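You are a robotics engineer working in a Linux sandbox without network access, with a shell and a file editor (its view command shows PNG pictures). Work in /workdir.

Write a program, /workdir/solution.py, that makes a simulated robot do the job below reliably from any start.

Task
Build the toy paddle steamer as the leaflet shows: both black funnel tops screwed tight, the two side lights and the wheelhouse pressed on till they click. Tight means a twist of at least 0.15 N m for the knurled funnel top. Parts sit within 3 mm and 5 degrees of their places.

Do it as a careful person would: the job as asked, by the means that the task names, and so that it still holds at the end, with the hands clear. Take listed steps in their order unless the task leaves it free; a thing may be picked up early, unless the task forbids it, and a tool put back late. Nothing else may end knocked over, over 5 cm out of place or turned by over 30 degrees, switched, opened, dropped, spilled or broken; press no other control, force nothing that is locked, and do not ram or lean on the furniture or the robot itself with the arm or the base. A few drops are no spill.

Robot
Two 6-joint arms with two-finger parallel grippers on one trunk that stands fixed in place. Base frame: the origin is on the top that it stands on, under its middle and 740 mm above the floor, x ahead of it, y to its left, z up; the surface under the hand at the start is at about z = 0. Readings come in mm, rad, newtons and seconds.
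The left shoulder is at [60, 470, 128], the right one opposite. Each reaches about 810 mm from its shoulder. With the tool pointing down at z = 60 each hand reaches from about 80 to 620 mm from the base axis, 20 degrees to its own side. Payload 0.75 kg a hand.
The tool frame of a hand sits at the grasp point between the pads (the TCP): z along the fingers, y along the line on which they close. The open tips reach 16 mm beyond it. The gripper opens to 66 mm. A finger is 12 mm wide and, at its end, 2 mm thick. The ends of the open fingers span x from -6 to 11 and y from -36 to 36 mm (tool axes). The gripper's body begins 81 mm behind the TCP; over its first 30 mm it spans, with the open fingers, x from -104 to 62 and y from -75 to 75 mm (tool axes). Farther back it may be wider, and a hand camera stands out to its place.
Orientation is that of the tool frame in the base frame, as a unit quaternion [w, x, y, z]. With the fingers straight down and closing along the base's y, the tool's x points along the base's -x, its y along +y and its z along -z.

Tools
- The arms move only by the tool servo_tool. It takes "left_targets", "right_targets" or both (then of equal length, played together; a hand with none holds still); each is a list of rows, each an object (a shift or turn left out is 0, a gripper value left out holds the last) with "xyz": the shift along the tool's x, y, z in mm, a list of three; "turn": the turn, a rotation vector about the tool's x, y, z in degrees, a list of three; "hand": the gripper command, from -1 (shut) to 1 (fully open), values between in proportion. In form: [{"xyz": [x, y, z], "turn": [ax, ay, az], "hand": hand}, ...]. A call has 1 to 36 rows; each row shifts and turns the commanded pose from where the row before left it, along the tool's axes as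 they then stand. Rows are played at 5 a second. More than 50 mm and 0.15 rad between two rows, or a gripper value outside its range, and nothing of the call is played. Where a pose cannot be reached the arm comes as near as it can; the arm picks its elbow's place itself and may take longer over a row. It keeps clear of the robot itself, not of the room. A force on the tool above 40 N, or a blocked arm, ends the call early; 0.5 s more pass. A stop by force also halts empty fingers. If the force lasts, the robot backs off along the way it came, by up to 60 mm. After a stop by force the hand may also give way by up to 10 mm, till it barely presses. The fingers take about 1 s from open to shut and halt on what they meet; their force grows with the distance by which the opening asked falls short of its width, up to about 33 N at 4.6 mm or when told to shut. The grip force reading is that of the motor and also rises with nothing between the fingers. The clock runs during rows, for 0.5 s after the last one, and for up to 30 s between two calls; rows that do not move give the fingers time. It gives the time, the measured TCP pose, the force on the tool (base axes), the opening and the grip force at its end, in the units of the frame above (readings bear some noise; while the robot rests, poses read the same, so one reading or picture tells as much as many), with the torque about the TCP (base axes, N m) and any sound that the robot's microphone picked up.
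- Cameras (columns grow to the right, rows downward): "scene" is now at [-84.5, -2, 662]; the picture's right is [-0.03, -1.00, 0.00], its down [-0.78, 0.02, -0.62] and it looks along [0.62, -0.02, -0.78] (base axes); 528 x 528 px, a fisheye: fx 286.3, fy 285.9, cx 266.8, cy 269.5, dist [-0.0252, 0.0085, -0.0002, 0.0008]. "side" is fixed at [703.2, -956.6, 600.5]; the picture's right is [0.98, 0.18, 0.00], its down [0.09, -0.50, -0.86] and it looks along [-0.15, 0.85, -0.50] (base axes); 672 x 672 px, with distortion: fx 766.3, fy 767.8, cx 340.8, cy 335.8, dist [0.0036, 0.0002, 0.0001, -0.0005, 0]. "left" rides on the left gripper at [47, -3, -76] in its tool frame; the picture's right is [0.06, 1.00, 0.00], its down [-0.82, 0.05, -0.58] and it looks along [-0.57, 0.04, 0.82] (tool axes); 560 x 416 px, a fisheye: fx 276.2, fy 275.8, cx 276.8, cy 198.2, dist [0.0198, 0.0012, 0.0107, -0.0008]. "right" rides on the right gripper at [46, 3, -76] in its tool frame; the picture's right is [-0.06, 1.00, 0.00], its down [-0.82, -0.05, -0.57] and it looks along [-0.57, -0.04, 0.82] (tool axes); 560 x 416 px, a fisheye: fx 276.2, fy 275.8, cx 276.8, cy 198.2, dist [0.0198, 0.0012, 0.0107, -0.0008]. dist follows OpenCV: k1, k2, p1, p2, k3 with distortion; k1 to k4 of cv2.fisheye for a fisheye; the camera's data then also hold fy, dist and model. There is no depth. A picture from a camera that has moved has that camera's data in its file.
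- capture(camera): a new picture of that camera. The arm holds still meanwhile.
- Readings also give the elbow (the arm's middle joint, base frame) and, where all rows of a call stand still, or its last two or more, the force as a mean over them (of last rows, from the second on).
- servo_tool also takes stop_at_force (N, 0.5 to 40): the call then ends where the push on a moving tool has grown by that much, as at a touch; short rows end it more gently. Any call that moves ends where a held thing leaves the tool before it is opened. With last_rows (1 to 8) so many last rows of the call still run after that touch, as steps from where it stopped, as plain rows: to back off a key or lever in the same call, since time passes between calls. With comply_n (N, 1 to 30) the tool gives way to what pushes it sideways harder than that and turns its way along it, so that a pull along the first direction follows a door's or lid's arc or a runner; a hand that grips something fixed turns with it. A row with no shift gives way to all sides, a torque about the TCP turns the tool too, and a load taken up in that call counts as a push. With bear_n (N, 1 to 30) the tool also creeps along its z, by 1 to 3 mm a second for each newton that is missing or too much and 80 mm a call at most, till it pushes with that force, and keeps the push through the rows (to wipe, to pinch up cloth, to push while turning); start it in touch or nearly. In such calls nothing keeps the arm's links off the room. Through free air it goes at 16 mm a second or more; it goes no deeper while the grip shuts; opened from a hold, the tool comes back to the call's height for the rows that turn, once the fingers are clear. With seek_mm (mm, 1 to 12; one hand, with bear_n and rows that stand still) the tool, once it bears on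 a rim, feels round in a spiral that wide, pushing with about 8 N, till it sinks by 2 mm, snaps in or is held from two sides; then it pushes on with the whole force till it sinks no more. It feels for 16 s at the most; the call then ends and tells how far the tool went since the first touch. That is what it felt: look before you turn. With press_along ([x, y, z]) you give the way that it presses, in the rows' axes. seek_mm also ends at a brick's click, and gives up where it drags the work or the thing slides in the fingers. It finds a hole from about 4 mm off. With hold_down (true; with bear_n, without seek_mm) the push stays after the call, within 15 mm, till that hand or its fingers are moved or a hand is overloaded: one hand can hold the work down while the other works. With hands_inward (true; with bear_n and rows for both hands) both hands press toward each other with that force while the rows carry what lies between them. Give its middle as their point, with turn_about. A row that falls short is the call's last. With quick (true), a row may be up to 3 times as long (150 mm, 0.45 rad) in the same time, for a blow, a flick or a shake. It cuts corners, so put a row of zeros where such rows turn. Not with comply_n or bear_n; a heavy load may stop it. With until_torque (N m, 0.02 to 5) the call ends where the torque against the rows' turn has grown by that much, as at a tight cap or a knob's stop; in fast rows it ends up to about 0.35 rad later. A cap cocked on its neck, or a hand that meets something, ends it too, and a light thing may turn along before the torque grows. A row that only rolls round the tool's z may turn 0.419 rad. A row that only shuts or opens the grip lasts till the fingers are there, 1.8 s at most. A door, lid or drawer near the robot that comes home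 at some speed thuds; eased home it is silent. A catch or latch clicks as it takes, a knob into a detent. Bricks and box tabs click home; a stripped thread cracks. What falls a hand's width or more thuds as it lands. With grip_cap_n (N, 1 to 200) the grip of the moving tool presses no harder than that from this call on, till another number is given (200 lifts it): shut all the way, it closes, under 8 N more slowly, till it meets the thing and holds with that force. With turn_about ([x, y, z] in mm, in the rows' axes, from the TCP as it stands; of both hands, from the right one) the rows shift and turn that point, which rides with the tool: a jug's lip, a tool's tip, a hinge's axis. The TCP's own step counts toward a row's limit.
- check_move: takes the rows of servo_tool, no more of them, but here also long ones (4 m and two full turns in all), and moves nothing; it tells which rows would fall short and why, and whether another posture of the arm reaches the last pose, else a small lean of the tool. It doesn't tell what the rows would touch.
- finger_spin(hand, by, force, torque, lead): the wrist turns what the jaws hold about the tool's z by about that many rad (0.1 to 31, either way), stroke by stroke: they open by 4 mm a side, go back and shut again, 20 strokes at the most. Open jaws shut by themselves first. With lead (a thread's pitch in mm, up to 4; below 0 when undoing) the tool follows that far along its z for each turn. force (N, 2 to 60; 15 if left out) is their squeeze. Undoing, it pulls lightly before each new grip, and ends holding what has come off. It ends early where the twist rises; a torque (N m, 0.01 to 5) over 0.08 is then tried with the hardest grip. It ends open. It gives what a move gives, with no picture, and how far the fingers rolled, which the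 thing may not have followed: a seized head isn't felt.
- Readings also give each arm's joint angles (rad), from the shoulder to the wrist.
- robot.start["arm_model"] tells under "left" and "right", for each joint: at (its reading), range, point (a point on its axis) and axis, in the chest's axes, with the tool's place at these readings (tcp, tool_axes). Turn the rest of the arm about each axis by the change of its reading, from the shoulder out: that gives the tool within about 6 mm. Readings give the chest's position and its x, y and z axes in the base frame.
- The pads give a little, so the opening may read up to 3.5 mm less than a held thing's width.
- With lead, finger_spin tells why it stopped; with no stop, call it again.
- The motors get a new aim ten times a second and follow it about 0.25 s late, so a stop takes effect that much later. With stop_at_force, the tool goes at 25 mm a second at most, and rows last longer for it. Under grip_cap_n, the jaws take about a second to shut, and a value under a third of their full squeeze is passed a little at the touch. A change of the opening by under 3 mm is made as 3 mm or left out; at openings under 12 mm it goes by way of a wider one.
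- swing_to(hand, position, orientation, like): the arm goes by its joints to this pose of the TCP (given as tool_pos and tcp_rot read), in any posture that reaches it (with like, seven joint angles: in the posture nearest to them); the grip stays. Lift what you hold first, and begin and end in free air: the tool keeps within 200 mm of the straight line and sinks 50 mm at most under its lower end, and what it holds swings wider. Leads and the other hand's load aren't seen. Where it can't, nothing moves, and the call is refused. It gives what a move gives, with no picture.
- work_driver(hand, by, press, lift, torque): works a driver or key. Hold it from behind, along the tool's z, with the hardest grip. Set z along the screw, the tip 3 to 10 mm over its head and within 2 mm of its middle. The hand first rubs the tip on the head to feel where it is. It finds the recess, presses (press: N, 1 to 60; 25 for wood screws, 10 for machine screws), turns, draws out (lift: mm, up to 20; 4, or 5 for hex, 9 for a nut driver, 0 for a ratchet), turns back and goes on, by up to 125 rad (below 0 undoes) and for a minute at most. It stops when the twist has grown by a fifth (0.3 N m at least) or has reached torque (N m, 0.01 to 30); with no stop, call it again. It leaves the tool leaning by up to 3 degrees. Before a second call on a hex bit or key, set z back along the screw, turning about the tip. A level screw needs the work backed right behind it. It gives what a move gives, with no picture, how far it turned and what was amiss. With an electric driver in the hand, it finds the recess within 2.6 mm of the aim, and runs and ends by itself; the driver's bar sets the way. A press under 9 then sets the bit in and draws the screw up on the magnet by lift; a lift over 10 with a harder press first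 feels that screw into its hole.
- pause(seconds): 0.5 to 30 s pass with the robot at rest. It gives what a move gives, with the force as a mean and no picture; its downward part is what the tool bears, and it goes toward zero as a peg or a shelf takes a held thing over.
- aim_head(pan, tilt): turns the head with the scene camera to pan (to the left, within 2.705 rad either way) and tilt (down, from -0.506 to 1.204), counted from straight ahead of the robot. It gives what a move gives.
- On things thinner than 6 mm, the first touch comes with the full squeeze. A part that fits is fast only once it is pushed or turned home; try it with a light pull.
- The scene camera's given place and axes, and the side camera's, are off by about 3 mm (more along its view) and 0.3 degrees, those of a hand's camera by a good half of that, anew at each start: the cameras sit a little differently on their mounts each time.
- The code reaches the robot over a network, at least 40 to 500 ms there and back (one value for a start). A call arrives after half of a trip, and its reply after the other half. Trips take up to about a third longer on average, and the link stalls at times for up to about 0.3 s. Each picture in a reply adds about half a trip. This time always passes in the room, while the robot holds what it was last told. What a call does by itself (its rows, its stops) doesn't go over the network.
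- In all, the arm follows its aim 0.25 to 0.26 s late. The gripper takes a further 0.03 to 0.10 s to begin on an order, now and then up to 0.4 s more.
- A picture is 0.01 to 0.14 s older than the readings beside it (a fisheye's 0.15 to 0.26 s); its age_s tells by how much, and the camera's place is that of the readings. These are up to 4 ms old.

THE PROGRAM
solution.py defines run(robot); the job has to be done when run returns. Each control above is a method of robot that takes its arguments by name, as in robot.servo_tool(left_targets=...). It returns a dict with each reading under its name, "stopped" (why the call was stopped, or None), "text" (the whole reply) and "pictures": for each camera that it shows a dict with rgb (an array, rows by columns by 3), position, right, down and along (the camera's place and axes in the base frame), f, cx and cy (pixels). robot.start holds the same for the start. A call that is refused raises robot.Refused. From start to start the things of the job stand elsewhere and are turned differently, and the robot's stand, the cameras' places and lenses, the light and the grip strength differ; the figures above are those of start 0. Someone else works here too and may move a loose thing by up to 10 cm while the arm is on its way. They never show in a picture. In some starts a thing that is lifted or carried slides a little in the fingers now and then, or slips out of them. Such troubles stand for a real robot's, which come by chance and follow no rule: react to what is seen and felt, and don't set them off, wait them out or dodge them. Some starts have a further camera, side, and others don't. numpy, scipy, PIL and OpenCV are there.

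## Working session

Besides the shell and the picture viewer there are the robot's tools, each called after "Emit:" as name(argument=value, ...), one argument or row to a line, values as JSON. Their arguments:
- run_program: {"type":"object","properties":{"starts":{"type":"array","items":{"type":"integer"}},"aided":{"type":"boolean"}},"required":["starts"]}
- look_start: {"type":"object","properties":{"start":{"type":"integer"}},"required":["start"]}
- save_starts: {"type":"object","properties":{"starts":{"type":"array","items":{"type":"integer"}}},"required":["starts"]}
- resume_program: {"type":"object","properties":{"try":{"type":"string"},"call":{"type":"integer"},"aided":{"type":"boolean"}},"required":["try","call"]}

Start 0 reads:
t: 0.0
left_tool_pos: [268.8, 767.0, 213.0]
left_tcp_rot: [-0.009, -0.002, 1.0, -0.011]
left_ft_force: [-0.4, 0.6, 0.6]
left_torque: [-0.01, -0.01, 0.01]
left_width: 66.0
left_finger_force: 0.1
left_joint angles: [-0.956, 0.031, 0.0, 1.585, -0.003, 1.553, -0.953]
left_elbow: [100.1, 526.2, 426.1]
right_tool_pos: [344.9, -66.4, 221.1]
right_tcp_rot: [-0.007, -0.005, 1.0, -0.009]
right_ft_force: [1.4, 0.4, -0.4]
right_torque: [0.02, -0.03, 0.03]
right_width: 66.0
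right_finger_force: 0.1
right_joint angles: [0.956, 0.543, 0.0, 0.803, 0.002, 1.819, 0.946]
right_elbow: [179.1, -302.1, 353.9]
chest position: [-0.1, -0.0, 128.3]
chest axes: [[1.0, 0.0, 0.0], [0.0, 1.0, 0.0], [0.0, 0.0, 1.0]]
head pan, tilt: [-0.026, 0.901]
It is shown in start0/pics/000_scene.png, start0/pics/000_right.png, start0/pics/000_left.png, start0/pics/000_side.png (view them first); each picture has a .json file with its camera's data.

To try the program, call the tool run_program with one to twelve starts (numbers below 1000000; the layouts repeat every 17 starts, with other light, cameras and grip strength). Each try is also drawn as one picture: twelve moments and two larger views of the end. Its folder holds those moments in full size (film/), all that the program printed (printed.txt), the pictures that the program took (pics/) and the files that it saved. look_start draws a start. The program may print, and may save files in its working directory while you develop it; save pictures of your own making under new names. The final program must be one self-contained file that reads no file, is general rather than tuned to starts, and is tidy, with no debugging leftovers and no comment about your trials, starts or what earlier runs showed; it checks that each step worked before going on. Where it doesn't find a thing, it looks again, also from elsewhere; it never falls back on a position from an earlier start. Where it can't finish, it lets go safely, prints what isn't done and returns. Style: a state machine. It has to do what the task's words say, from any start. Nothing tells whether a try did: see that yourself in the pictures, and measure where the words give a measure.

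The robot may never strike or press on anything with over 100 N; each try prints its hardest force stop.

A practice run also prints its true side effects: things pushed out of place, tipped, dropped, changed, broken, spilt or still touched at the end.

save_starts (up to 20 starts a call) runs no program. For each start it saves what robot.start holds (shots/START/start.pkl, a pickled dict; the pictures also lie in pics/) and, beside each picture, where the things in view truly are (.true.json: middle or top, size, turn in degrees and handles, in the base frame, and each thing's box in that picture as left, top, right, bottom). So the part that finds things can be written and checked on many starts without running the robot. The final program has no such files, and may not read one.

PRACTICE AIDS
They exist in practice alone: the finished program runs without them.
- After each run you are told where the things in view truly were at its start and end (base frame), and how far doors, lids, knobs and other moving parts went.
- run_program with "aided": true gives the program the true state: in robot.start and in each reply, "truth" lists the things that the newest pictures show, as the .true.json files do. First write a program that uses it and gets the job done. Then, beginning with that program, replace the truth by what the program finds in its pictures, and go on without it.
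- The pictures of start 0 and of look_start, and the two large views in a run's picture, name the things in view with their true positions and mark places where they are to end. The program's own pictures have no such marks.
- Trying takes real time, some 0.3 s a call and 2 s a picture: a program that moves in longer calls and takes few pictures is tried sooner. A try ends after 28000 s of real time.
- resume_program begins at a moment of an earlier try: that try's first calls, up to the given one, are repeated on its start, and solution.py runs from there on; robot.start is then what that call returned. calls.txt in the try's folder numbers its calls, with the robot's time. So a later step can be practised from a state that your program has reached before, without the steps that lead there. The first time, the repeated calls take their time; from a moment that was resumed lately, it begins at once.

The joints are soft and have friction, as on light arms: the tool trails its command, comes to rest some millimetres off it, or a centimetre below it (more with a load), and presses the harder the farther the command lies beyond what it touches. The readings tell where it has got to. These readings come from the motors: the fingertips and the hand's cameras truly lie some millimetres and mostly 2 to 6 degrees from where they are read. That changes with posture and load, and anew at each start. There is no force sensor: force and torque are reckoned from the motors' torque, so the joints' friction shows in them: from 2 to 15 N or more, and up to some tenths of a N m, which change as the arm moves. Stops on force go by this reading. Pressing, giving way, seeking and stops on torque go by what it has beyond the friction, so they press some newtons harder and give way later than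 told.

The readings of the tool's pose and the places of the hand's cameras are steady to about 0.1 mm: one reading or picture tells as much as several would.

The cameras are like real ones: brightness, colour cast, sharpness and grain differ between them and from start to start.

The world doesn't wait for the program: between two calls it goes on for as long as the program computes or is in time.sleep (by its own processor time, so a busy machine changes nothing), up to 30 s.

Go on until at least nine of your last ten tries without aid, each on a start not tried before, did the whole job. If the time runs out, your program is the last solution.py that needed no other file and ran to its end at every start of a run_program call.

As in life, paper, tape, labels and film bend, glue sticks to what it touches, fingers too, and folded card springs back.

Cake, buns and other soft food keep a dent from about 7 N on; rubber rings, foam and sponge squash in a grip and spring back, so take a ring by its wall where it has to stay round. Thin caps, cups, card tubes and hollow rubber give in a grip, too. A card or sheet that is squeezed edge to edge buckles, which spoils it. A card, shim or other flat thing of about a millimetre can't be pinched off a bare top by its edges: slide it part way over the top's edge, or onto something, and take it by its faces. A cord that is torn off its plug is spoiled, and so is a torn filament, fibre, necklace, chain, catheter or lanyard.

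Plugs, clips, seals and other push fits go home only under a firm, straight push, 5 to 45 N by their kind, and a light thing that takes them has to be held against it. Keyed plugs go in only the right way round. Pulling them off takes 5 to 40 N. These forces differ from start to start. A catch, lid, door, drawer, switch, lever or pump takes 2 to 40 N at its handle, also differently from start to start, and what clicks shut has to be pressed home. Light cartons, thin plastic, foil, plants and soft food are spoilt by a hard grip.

```bash
cd /workdir; ls -laR . | head -50; cat start0/pics/*.json; nproc; free -g; python3 -c "import cv2, scipy, numpy; print(cv2.__version__, scipy.__version__, numpy.__version__)"; pip list 2>/dev/null
```

```text
.:
total 16
drwxr-xr-x  4 agent agent 4096 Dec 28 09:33 .
drwxr-xr-x 22 root  root  4096 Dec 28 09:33 ..
drwxr-xr-x  2 agent agent 4096 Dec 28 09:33 pics
drwxr-xr-x  3 agent agent 4096 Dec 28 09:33 start0

./pics:
total 8
drwxr-xr-x 2 agent agent 4096 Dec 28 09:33 .
drwxr-xr-x 4 agent agent 4096 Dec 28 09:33 ..

./start0:
total 12
drwxr-xr-x 3 agent agent 4096 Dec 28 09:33 .
drwxr-xr-x 4 agent agent 4096 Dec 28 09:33 ..
drwxr-xr-x 2 agent agent 4096 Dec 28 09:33 pics

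./start0/pics:
total 1760
drwxr-xr-x 2 agent agent   4096 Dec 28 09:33 .
drwxr-xr-x 3 agent agent   4096 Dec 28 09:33 ..
-rw-r--r-- 1 agent agent    270 Jan  1  1970 000_left.json
-rw-r--r-- 1 agent agent 297049 Jan  1  1970 000_left.png
-rw-r--r-- 1 agent agent    273 Jan  1  1970 000_right.json
-rw-r--r-- 1 agent agent 325718 Jan  1  1970 000_right.png
-rw-r--r-- 1 agent agent    270 Jan  1  1970 000_scene.json
-rw-r--r-- 1 agent agent 484911 Jan  1  1970 000_scene.png
-rw-r--r-- 1 agent agent    272 Jan  1  1970 000_side.json
-rw-r--r-- 1 agent agent 662119 Jan  1  1970 000_side.png
{"position": [223.5, 766.4, 290.7], "right": [-0.0644, 0.9977, -0.0209], "down": [0.8262, 0.065, 0.5596], "along": [0.5596, 0.0188, -0.8285], "f": 276.2, "cx": 276.8, "cy": 198.2, "fy": 275.8, "dist": [0.0198, 0.0012, 0.0107, -0.0008], "model": "fisheye", "age_s": 0.23}{"position": [299.4, -62.4, 297.7], "right": [0.0509, 0.9985, -0.0204], "down": [0.8254, -0.0306, 0.5637], "along": [0.5623, -0.0455, -0.8257], "f": 276.2, "cx": 276.8, "cy": 198.2, "fy": 275.8, "dist": [0.0198, 0.0012, 0.0107, -0.0008], "model": "fisheye", "age_s": 0.207}{"position": [-84.5, -2.0, 662.0], "right": [-0.027, -0.9996, 0.0], "down": [-0.7833, 0.0212, -0.6213], "along": [0.6211, -0.0168, -0.7835], "f": 286.3, "cx": 266.8, "cy": 269.5, "fy": 285.9, "dist": [-0.0252, 0.0085, -0.0002, 0.0008], "model": "fisheye", "age_s": 0.24}{"position": [703.2, -956.6, 600.5], "right": [0.9844, 0.1757, 0.0], "down": [0.0885, -0.4957, -0.864], "along": [-0.1518, 0.8505, -0.5036], "f": 766.3, "cx": 340.8, "cy": 335.8, "fy": 767.8, "dist": [0.0036, 0.0002, 0.0001, -0.0005, 0], "model": "radial", "age_s": 0.029}2
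               total        used        free      shared  buff/cache   available
Mem:               3           0           3           0           0           3
Swap:              0           0           0
4.12.0 1.16.1 2.3.5
```

View /workdir/start0/pics/000_scene.png

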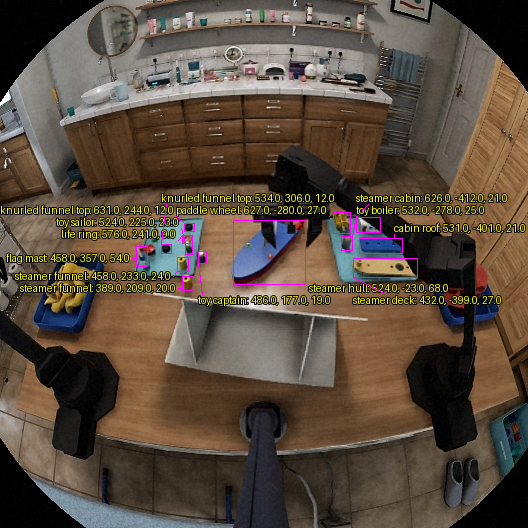

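View /workdir/start0/pics/000_right.png

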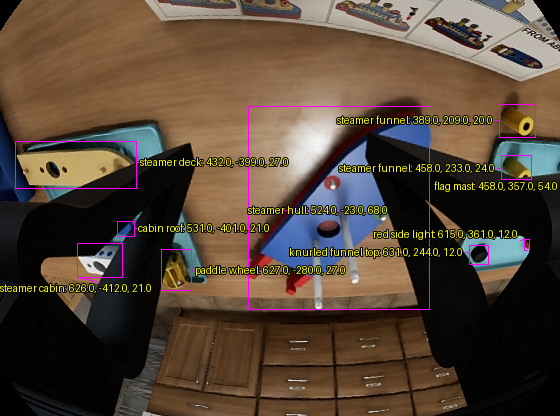

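View /workdir/start0/pics/000_left.png

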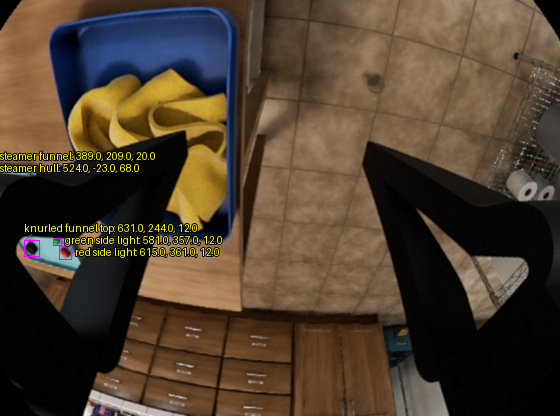

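View /workdir/start0/pics/000_side.png

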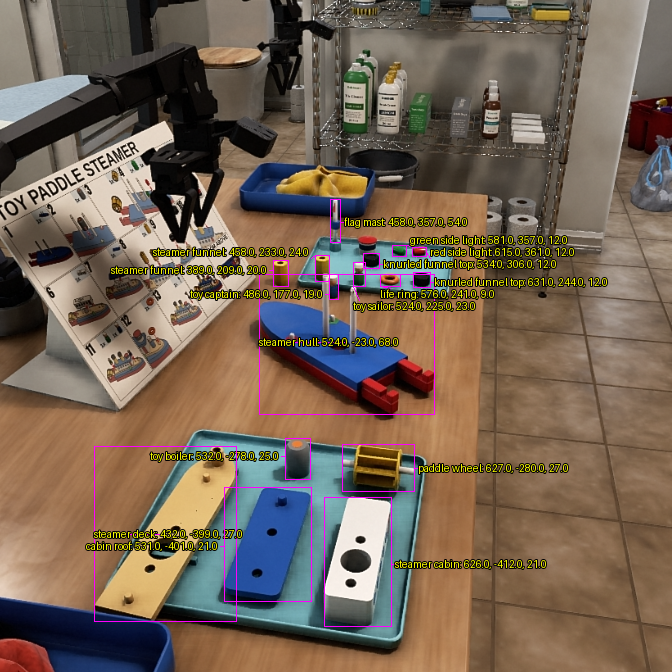

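Emit:
save_starts(
  starts=[0,1,2,3,4,5,6,7,8,9,10,11,12,13,14,15,16],
)

```text
shots/0: start.pkl, pics/000_scene.true.json, pics/000_right.true.json, pics/000_left.true.json, pics/000_side.true.json
shots/1: start.pkl, pics/000_scene.true.json, pics/000_right.true.json, pics/000_left.true.json, pics/000_side.true.json
shots/2: start.pkl, pics/000_scene.true.json, pics/000_right.true.json, pics/000_left.true.json, pics/000_side.true.json
shots/3: start.pkl, pics/000_scene.true.json, pics/000_right.true.json, pics/000_left.true.json, pics/000_side.true.json
shots/4: start.pkl, pics/000_scene.true.json, pics/000_right.true.json, pics/000_left.true.json, pics/000_side.true.json
shots/5: start.pkl, pics/000_scene.true.json, pics/000_right.true.json, pics/000_left.true.json, pics/000_side.true.json
shots/6: start.pkl, pics/000_scene.true.json, pics/000_right.true.json, pics/000_left.true.json, pics/000_side.true.json
shots/7: start.pkl, pics/000_scene.true.json, pics/000_right.true.json, pics/000_left.true.json, pics/000_side.true.json
shots/8: start.pkl, pics/000_scene.true.json, pics/000_right.true.json, pics/000_left.true.json, pics/000_side.true.json
shots/9: start.pkl, pics/000_scene.true.json, pics/000_right.true.json, pics/000_left.true.json, pics/000_side.true.json
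shots/10: start.pkl, pics/000_scene.true.json, pics/000_right.true.json, pics/000_left.true.json, pics/000_side.true.json
shots/11: start.pkl, pics/000_scene.true.json, pics/000_right.true.json, pics/000_left.true.json, pics/000_side.true.json
shots/12: start.pkl, pics/000_scene.true.json, pics/000_right.true.json, pics/000_left.true.json, pics/000_side.true.json
shots/13: start.pkl, pics/000_scene.true.json, pics/000_right.true.json, pics/000_left.true.json, pics/000_side.true.json
shots/14: start.pkl, pics/000_scene.true.json, pics/000_right.true.json, pics/000_left.true.json, pics/000_side.true.json
shots/15: start.pkl, pics/000_scene.true.json, pics/000_right.true.json, pics/000_left.true.json, pics/000_side.true.json
shots/16: start.pkl, pics/000_scene.true.json, pics/000_right.true.json, pics/000_left.true.json, pics/000_side.true.json
```

```bash
cd /workdir; ls shots/0/pics; cat shots/0/pics/000_scene.true.json; echo; cat shots/0/pics/000_side.true.json; python3 -c "
import pickle
s=pickle.load(open('shots/0/start.pkl','rb'))
for k,v in s.items():
    if k=='pictures':
        for c,p in v.items(): print(c,{a:(b if a!='rgb' else b.shape) for a,b in p.items()})
    else: print(k,':',v)
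"
```

```text
000_left.json
000_left.png
000_left.true.json
000_right.json
000_right.png
000_right.true.json
000_scene.json
000_scene.png
000_scene.true.json
000_side.json
000_side.png
000_side.true.json
{"time_s": 0.0, "things": [{"name": "steamer hull", "centre": [524.0, -23.0, 68.0], "size": [318.0, 100.0, 135.0], "yaw": 143.0, "tilt": 0, "foot_top_z": [0.0, 135.0], "box": [233, 220, 305, 284]}, {"name": "toy boiler", "centre": [532.0, -278.0, 25.0], "size": [28.0, 28.0, 41.0], "yaw": 90.0, "tilt": 0, "foot_top_z": [4.0, 45.0], "box": [341, 236, 352, 250]}, {"name": "paddle wheel", "centre": [627.0, -280.0, 27.0], "size": [47.0, 47.0, 82.0], "yaw": 90.0, "tilt": 90, "foot_top_z": [4.0, 51.0], "box": [333, 212, 350, 233]}, {"name": "steamer deck", "centre": [432.0, -399.0, 27.0], "size": [240.0, 58.0, 28.0], "yaw": 85.0, "tilt": 1, "foot_top_z": [12.0, 42.0], "box": [353, 258, 417, 277]}, {"name": "steamer cabin", "centre": [626.0, -412.0, 21.0], "size": [134.0, 46.0, 34.0], "yaw": 90.0, "tilt": 0, "foot_top_z": [4.0, 38.0], "box": [356, 217, 380, 232]}, {"name": "cabin roof", "centre": [531.0, -401.0, 21.0], "size": [146.0, 56.0, 18.0], "yaw": 90.0, "tilt": 0, "foot_top_z": [12.0, 30.0], "box": [359, 238, 402, 253]}, {"name": "steamer funnel", "centre": [458.0, 233.0, 24.0], "size": [24.0, 23.0, 40.0], "yaw": 90.0, "tilt": 0, "foot_top_z": [4.0, 44.0], "box": [177, 257, 188, 271]}, {"name": "steamer funnel", "centre": [389.0, 209.0, 20.0], "size": [24.0, 23.0, 40.0], "yaw": 140.0, "tilt": 0, "foot_top_z": [0.0, 40.0], "box": [182, 276, 193, 290]}, {"name": "life ring", "centre": [576.0, 241.0, 9.0], "size": [35.0, 33.0, 9.0], "yaw": 177.0, "tilt": 0, "foot_top_z": [4.0, 13.0], "box": [182, 235, 192, 243]}, {"name": "flag mast", "centre": [458.0, 357.0, 54.0], "size":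 [18.0, 18.0, 100.0], "yaw": 90.0, "tilt": 0, "foot_top_z": [4.0, 104.0], "box": [136, 246, 147, 266]}, {"name": "toy captain", "centre": [486.0, 177.0, 19.0], "size": [19.0, 19.0, 38.0], "yaw": -132.0, "tilt": 0, "foot_top_z": [0.0, 38.0], "box": [198, 251, 206, 263]}, {"name": "toy sailor", "centre": [524.0, 225.0, 23.0], "size": [19.0, 19.0, 38.0], "yaw": -68.0, "tilt": 0, "foot_top_z": [4.0, 42.0], "box": [185, 243, 192, 254]}, {"name": "knurled funnel top", "centre": [631.0, 244.0, 12.0], "size": [29.0, 29.0, 16.0], "yaw": 57.0, "tilt": 0, "foot_top_z": [4.0, 20.0], "box": [184, 223, 194, 231]}, {"name": "knurled funnel top", "centre": [534.0, 306.0, 12.0], "size": [29.0, 29.0, 16.0], "yaw": -166.0, "tilt": 0, "foot_top_z": [4.0, 20.0], "box": [161, 244, 171, 253]}, {"name": "red side light", "centre": [615.0, 361.0, 12.0], "size": [16.0, 16.0, 23.0], "yaw": 22.0, "tilt": 90, "foot_top_z": [4.0, 20.0]}, {"name": "green side light", "centre": [581.0, 357.0, 12.0], "size": [16.0, 16.0, 23.0], "yaw": 153.0, "tilt": 90, "foot_top_z": [4.0, 20.0]}]}
{"time_s": 0.0, "things": [{"name": "steamer hull", "centre": [524.0, -23.0, 68.0], "size": [318.0, 100.0, 135.0], "yaw": 143.0, "tilt": 0, "foot_top_z": [0.0, 135.0], "box": [259, 274, 434, 414]}, {"name": "toy boiler", "centre": [532.0, -278.0, 25.0], "size": [28.0, 28.0, 41.0], "yaw": 90.0, "tilt": 0, "foot_top_z": [4.0, 45.0], "box": [285, 438, 310, 479]}, {"name": "paddle wheel", "centre": [627.0, -280.0, 27.0], "size": [47.0, 47.0, 82.0], "yaw": 90.0, "tilt": 90, "foot_top_z": [4.0, 51.0], "box": [342, 444, 414, 491]}, {"name": "steamer deck", "centre": [432.0, -399.0, 27.0], "size": [240.0, 58.0, 28.0], "yaw": 85.0, "tilt": 1, "foot_top_z": [12.0, 42.0], "box": [94, 446, 236, 621]}, {"name": "steamer cabin", "centre":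 [626.0, -412.0, 21.0], "size": [134.0, 46.0, 34.0], "yaw": 90.0, "tilt": 0, "foot_top_z": [4.0, 38.0], "box": [324, 497, 391, 626]}, {"name": "cabin roof", "centre": [531.0, -401.0, 21.0], "size": [146.0, 56.0, 18.0], "yaw": 90.0, "tilt": 0, "foot_top_z": [12.0, 30.0], "box": [224, 487, 311, 601]}, {"name": "steamer funnel", "centre": [458.0, 233.0, 24.0], "size": [24.0, 23.0, 40.0], "yaw": 90.0, "tilt": 0, "foot_top_z": [4.0, 44.0], "box": [315, 255, 329, 281]}, {"name": "steamer funnel", "centre": [389.0, 209.0, 20.0], "size": [24.0, 23.0, 40.0], "yaw": 140.0, "tilt": 0, "foot_top_z": [0.0, 40.0], "box": [273, 260, 288, 286]}, {"name": "life ring", "centre": [576.0, 241.0, 9.0], "size": [35.0, 33.0, 9.0], "yaw": 177.0, "tilt": 0, "foot_top_z": [4.0, 13.0], "box": [380, 274, 400, 286]}, {"name": "flag mast", "centre": [458.0, 357.0, 54.0], "size": [18.0, 18.0, 100.0], "yaw": 90.0, "tilt": 0, "foot_top_z": [4.0, 104.0], "box": [330, 199, 340, 242]}, {"name": "toy captain", "centre": [486.0, 177.0, 19.0], "size": [19.0, 19.0, 38.0], "yaw": -132.0, "tilt": 0, "foot_top_z": [0.0, 38.0], "box": [329, 274, 338, 299]}, {"name": "toy sailor", "centre": [524.0, 225.0, 23.0], "size": [19.0, 19.0, 38.0], "yaw": -68.0, "tilt": 0, "foot_top_z": [4.0, 42.0], "box": [353, 262, 365, 286]}, {"name": "knurled funnel top", "centre": [631.0, 244.0, 12.0], "size": [29.0, 29.0, 16.0], "yaw": 57.0, "tilt": 0, "foot_top_z": [4.0, 20.0], "box": [413, 272, 430, 287]}, {"name": "knurled funnel top", "centre": [534.0, 306.0, 12.0], "size": [29.0, 29.0, 16.0], "yaw": -166.0, "tilt": 0, "foot_top_z": [4.0, 20.0], "box": [363, 253, 379, 268]}, {"name": "red side light", "centre": [615.0, 361.0, 12.0], "size": [16.0, 16.0, 23.0], "yaw": 22.0, "tilt": 90, "foot_top_z": [4.0, 20.0], "box": [412, 247, 426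, 256]}, {"name": "green side light", "centre": [581.0, 357.0, 12.0], "size": [16.0, 16.0, 23.0], "yaw": 153.0, "tilt": 90, "foot_top_z": [4.0, 20.0], "box": [392, 245, 406, 256]}]}stopped : None
text : t: 0.0
left_tool_pos: [268.8, 767.0, 213.0]
left_tcp_rot: [-0.009, -0.002, 1.0, -0.011]
left_ft_force: [-0.4, 0.6, 0.6]
left_torque: [-0.01, -0.01, 0.01]
left_width: 66.0
left_finger_force: 0.1
left_joint angles: [-0.956, 0.031, 0.0, 1.585, -0.003, 1.553, -0.953]
left_elbow: [100.1, 526.2, 426.1]
right_tool_pos: [344.9, -66.4, 221.1]
right_tcp_rot: [-0.007, -0.005, 1.0, -0.009]
right_ft_force: [1.4, 0.4, -0.4]
right_torque: [0.02, -0.03, 0.03]
right_width: 66.0
right_finger_force: 0.1
right_joint angles: [0.956, 0.543, 0.0, 0.803, 0.002, 1.819, 0.946]
right_elbow: [179.1, -302.1, 353.9]
chest position: [-0.1, -0.0, 128.3]
chest axes: [[1.0, 0.0, 0.0], [0.0, 1.0, 0.0], [0.0, 0.0, 1.0]]
head pan, tilt: [-0.026, 0.901]
t : 0.0
left_tool_pos : [268.8, 767.0, 213.0]
left_tcp_rot : [-0.009, -0.002, 1.0, -0.011]
left_ft_force : [-0.4, 0.6, 0.6]
left_torque : [-0.01, -0.01, 0.01]
left_width : 66.0
left_finger_force : 0.1
left_joint angles : [-0.956, 0.031, 0.0, 1.585, -0.003, 1.553, -0.953]
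left_elbow : [100.1, 526.2, 426.1]
right_tool_pos : [344.9, -66.4, 221.1]
right_tcp_rot : [-0.007, -0.005, 1.0, -0.009]
right_ft_force : [1.4, 0.4, -0.4]
right_torque : [0.02, -0.03, 0.03]
right_width : 66.0
right_finger_force : 0.1
right_joint angles : [0.956, 0.543, 0.0, 0.803, 0.002, 1.819, 0.946]
right_elbow : [179.1, -302.1, 353.9]
chest position : [-0.1, -0.0, 128.3]
chest axes : [[1.0, 0.0, 0.0], [0.0, 1.0, 0.0], [0.0, 0.0, 1.0]]
head pan, tilt : [-0.026, 0.901]
scene {'position': array([-84.5,  -2. , 662. ]), 'right': array([-0.027 , -0.9996,  0.    ]), 'down': array([-0.7833,  0.0212, -0.6213]), 'along': array([ 0.6211, -0.0168, -0.7835]), 'f': 286.3, 'cx': 266.8, 'cy': 269.5, 'fy': 285.9, 'dist': array([-0.0252,  0.0085, -0.0002,  0.0008]), 'model': 'fisheye', 'age_s': 0.24, 'rgb': (528, 528, 3)}
right {'position': array([299.4, -62.4, 297.7]), 'right': array([ 0.0509,  0.9985, -0.0204]), 'down': array([ 0.8254, -0.0306,  0.5637]), 'along': array([ 0.5623, -0.0455, -0.8257]), 'f': 276.2, 'cx': 276.8, 'cy': 198.2, 'fy': 275.8, 'dist': array([ 0.0198,  0.0012,  0.0107, -0.0008]), 'model': 'fisheye', 'age_s': 0.207, 'rgb': (416, 560, 3)}
left {'position': array([223.5, 766.4, 290.7]), 'right': array([-0.0644,  0.9977, -0.0209]), 'down': array([0.8262, 0.065 , 0.5596]), 'along': array([ 0.5596,  0.0188, -0.8285]), 'f': 276.2, 'cx': 276.8, 'cy': 198.2, 'fy': 275.8, 'dist': array([ 0.0198,  0.0012,  0.0107, -0.0008]), 'model': 'fisheye', 'age_s': 0.23, 'rgb': (416, 560, 3)}
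side {'position': array([ 703.2, -956.6,  600.5]), 'right': array([0.9844, 0.1757, 0.    ]), 'down': array([ 0.0885, -0.4957, -0.864 ]), 'along': array([-0.1518,  0.8505, -0.5036]), 'f': 766.3, 'cx': 340.8, 'cy': 335.8, 'fy': 767.8, 'dist': array([ 0.0036,  0.0002,  0.0001, -0.0005,  0.    ]), 'model': 'radial', 'age_s': 0.029, 'rgb': (672, 672, 3)}
arm_model : {'left': {'at': [-0.95661, 0.03054, 0.0, 1.58424, -0.00262, 1.55352, -0.95365], 'range': [[-3.05433, 3.05433], [-1.81514, 1.22173], [0.0, 0.0], [0.03491, 3.10669], [-3.05433, 3.05433], [-1.8326, 2.19911], [-3.05433, 3.05433]], 'point': [[60.0, 470.0, -48.0], [60.0, 470.0, 0.0], [60.0, 470.0, 0.0], [99.6, 526.2, 298.1], [214.7, 689.4, 289.3], [272.3, 771.1, 284.9], [270.5, 769.0, 180.2]], 'axis': [[0.0, 0.0, -1.0], [-0.8173, 0.5763, 0.0], [0.0, 0.0, 0.0], [-0.8173, 0.5763, 0.0], [-0.5757, -0.8165, 0.044], [-0.8172, 0.5764, 0.0027], [0.0175, 0.0203, 0.9996]], 'slides': [False, False, False, False, False, False, False], 'tcp': [268.9, 767.0, 85.2], 'tool_axes': [[-0.9999, -0.0036, 0.0168], [-0.004, 0.9998, -0.0202], [-0.0167, -0.0203, -0.9997]]}, 'right': {'at': [0.95574, 0.5435, 0.0, 0.80285, 0.00157, 1.81846, 0.94684], 'range': [[-3.05433, 3.05433], [-1.81514, 1.22173], [0.0, 0.0], [0.03491, 3.10669], [-3.05433, 3.05433], [-1.8326, 2.19911], [-3.05433, 3.05433]], 'point': [[60.0, -470.0, -48.0], [60.0, -470.0, 0.0], [60.0, -470.0, 0.0], [178.9, -301.7, 226.0], [291.5, -142.4, 270.5], [347.7, -62.8, 292.8], [346.2, -64.7, 188.0]], 'axis': [[0.0, 0.0, 1.0], [-0.8167, 0.5771, 0.0], [0.0, 0.0, 0.0], [-0.8167, 0.5771, 0.0], [0.5626, 0.7962, 0.2226], [-0.8169, 0.5768, 0.0015], [-0.0146, -0.0181, -0.9997]], 'slides': [False, False, False, False, False, False, False], 'tcp': [344.9, -66.4, 93.1], 'tool_axes': [[-0.9999, -0.0083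, 0.0139], [-0.0085, 0.9998, -0.018], [-0.0138, -0.0181, -0.9997]]}}
```

View /workdir/shots/0/pics/000_side.png

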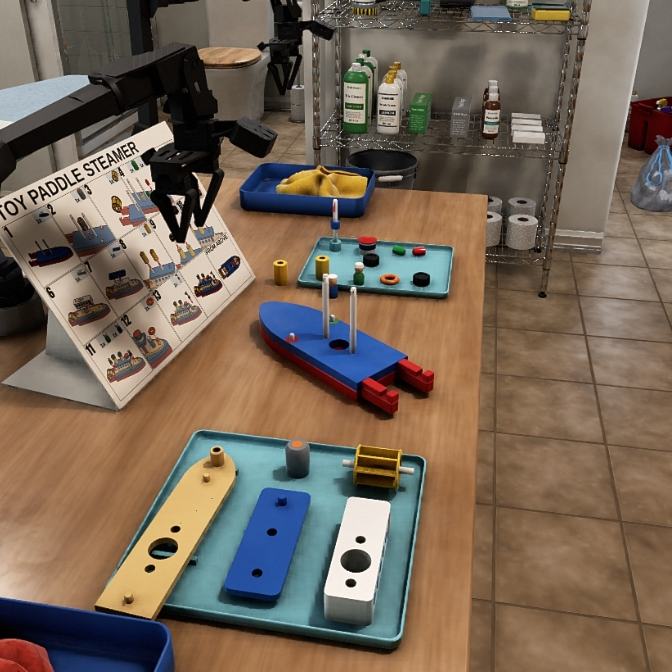

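```bash
cd /workdir; mkdir -p w; cat > w/mont.py <<'E'
import cv2, numpy as np, sys
def mont(ims, cols, out=None, labels=None):
    h=max(i.shape[0] for i in ims); w=max(i.shape[1] for i in ims)
    rows=(len(ims)+cols-1)//cols
    M=np.zeros((rows*h,cols*w,3),np.uint8)
    for k,i in enumerate(ims):
        r,c=divmod(k,cols); M[r*h:r*h+i.shape[0],c*w:c*w+i.shape[1]]=i
        if labels: cv2.putText(M,str(labels[k]),(c*w+4,r*h+18),0,0.6,(0,255,255),2)
    if out: cv2.imwrite(out,M)
    return M
E
cd w; python3 -c "
from mont import *
ims=[cv2.imread(f'../shots/{i}/pics/000_side.png') for i in range(17)]
mont(ims[1:7],3,'side_a.png',range(1,7)); mont(ims[7:13],3,'side_b.png',range(7,13)); mont(ims[13:17],3,'side_c.png',range(13,17))
"
python3 - <<'E'
import json,glob
for s in range(17):
    th={}
    for f in glob.glob(f'/workdir/shots/{s}/pics/*.true.json'):
        for t in json.load(open(f))['things']:
            th[(t['name'],tuple(t['centre']))]=t
    print('---',s)
    for k in sorted(th):
        t=th[k]; print('  ',t['name'],[int(v) for v in t['centre']],[int(v) for v in t['size']],t['yaw'],t['tilt'],t['foot_top_z'])
    if s>=2: break
E
```

```text
--- 0
   cabin roof [531, -401, 21] [146, 56, 18] 90.0 0 [12.0, 30.0]
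   flag mast [458, 357, 54] [18, 18, 100] 90.0 0 [4.0, 104.0]
   green side light [581, 357, 12] [16, 16, 23] 153.0 90 [4.0, 20.0]
   knurled funnel top [534, 306, 12] [29, 29, 16] -166.0 0 [4.0, 20.0]
   knurled funnel top [631, 244, 12] [29, 29, 16] 57.0 0 [4.0, 20.0]
   life ring [576, 241, 9] [35, 33, 9] 177.0 0 [4.0, 13.0]
   paddle wheel [627, -280, 27] [47, 47, 82] 90.0 90 [4.0, 51.0]
   red side light [615, 361, 12] [16, 16, 23] 22.0 90 [4.0, 20.0]
   steamer cabin [626, -412, 21] [134, 46, 34] 90.0 0 [4.0, 38.0]
   steamer deck [432, -399, 27] [240, 58, 28] 85.0 1 [12.0, 42.0]
   steamer funnel [389, 209, 20] [24, 23, 40] 140.0 0 [0.0, 40.0]
   steamer funnel [458, 233, 24] [24, 23, 40] 90.0 0 [4.0, 44.0]
   steamer hull [524, -23, 68] [318, 100, 135] 143.0 0 [0.0, 135.0]
   toy boiler [532, -278, 25] [28, 28, 41] 90.0 0 [4.0, 45.0]
   toy captain [486, 177, 19] [19, 19, 38] -132.0 0 [0.0, 38.0]
   toy sailor [524, 225, 23] [19, 19, 38] -68.0 0 [4.0, 42.0]
--- 1
   cabin roof [537, -393, 21] [146, 56, 18] 90.0 0 [12.0, 30.0]
   flag mast [458, 357, 54] [18, 18, 100] 90.0 0 [4.0, 104.0]
   green side light [481, 233, 12] [16, 16, 23] 135.0 90 [4.0, 20.0]
   knurled funnel top [435, 156, 8] [29, 29, 16] 50.0 0 [0.0, 16.0]
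   knurled funnel top [657, 246, 12] [29, 29, 16] 103.0 0 [4.0, 20.0]
   life ring [602, 356, 9] [35, 33, 9] -40.0 0 [4.0, 13.0]
   paddle wheel [632, -272, 27] [47, 47, 82] 90.0 90 [4.0, 51.0]
   red side light [590, 180, 8] [16, 16, 23] 100.0 90 [0.0, 16.0]
   steamer cabin [632, -393, 21] [134, 46, 34] -76.0 0 [4.0, 38.0]
   steamer deck [363, -365, 24] [240, 58, 28] -62.0 7 [0.0, 48.0]
   steamer funnel [374, 185, 20] [24, 23, 40] -7.0 0 [0.0, 40.0]
   steamer funnel [457, 287, 24] [24, 23, 40] -179.0 0 [4.0, 44.0]
   steamer hull [524, -70, 68] [318, 100, 135] -157.0 0 [0.0, 135.0]
   toy boiler [537, -270, 25] [28, 28, 41] 90.0 0 [4.0, 45.0]
   toy captain [593, 255, 23] [19, 19, 38] 121.0 0 [4.0, 42.0]
   toy sailor [562, 295, 23] [19, 19, 38] 134.0 0 [4.0, 42.0]
--- 2
   cabin roof [552, -503, 21] [146, 56, 18] 94.0 0 [12.0, 30.0]
   flag mast [458, 257, 54] [18, 18, 100] 90.0 0 [4.0, 104.0]
   green side light [533, 126, 12] [16, 16, 23] 169.0 90 [4.0, 20.0]
   knurled funnel top [464, 118, 12] [29, 29, 16] -141.0 0 [4.0, 20.0]
   knurled funnel top [657, 80, 8] [29, 29, 16] -56.0 0 [0.0, 16.0]
   life ring [521, 251, 9] [35, 33, 9] 163.0 0 [4.0, 13.0]
   paddle wheel [637, -375, 27] [47, 47, 82] 94.0 90 [4.0, 51.0]
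   red side light [567, 125, 12] [16, 16, 23] -172.0 90 [4.0, 20.0]
   steamer cabin [647, -506, 21] [134, 46, 34] 94.0 0 [4.0, 38.0]
   steamer deck [449, -501, 27] [240, 58, 28] 96.0 1 [12.0, 42.0]
   steamer funnel [353, 83, 20] [24, 23, 40] 141.0 0 [0.0, 40.0]
   steamer funnel [437, 190, 24] [24, 23, 40] 77.0 0 [4.0, 44.0]
   steamer hull [510, -86, 68] [318, 100, 135] -8.0 0 [0.0, 135.0]
   toy boiler [542, -380, 25] [28, 28, 41] 94.0 0 [4.0, 45.0]
   toy captain [601, 190, 23] [19, 19, 38] -131.0 0 [4.0, 42.0]
   toy sailor [581, 257, 23] [19, 19, 38] 90.0 0 [4.0, 42.0]
```

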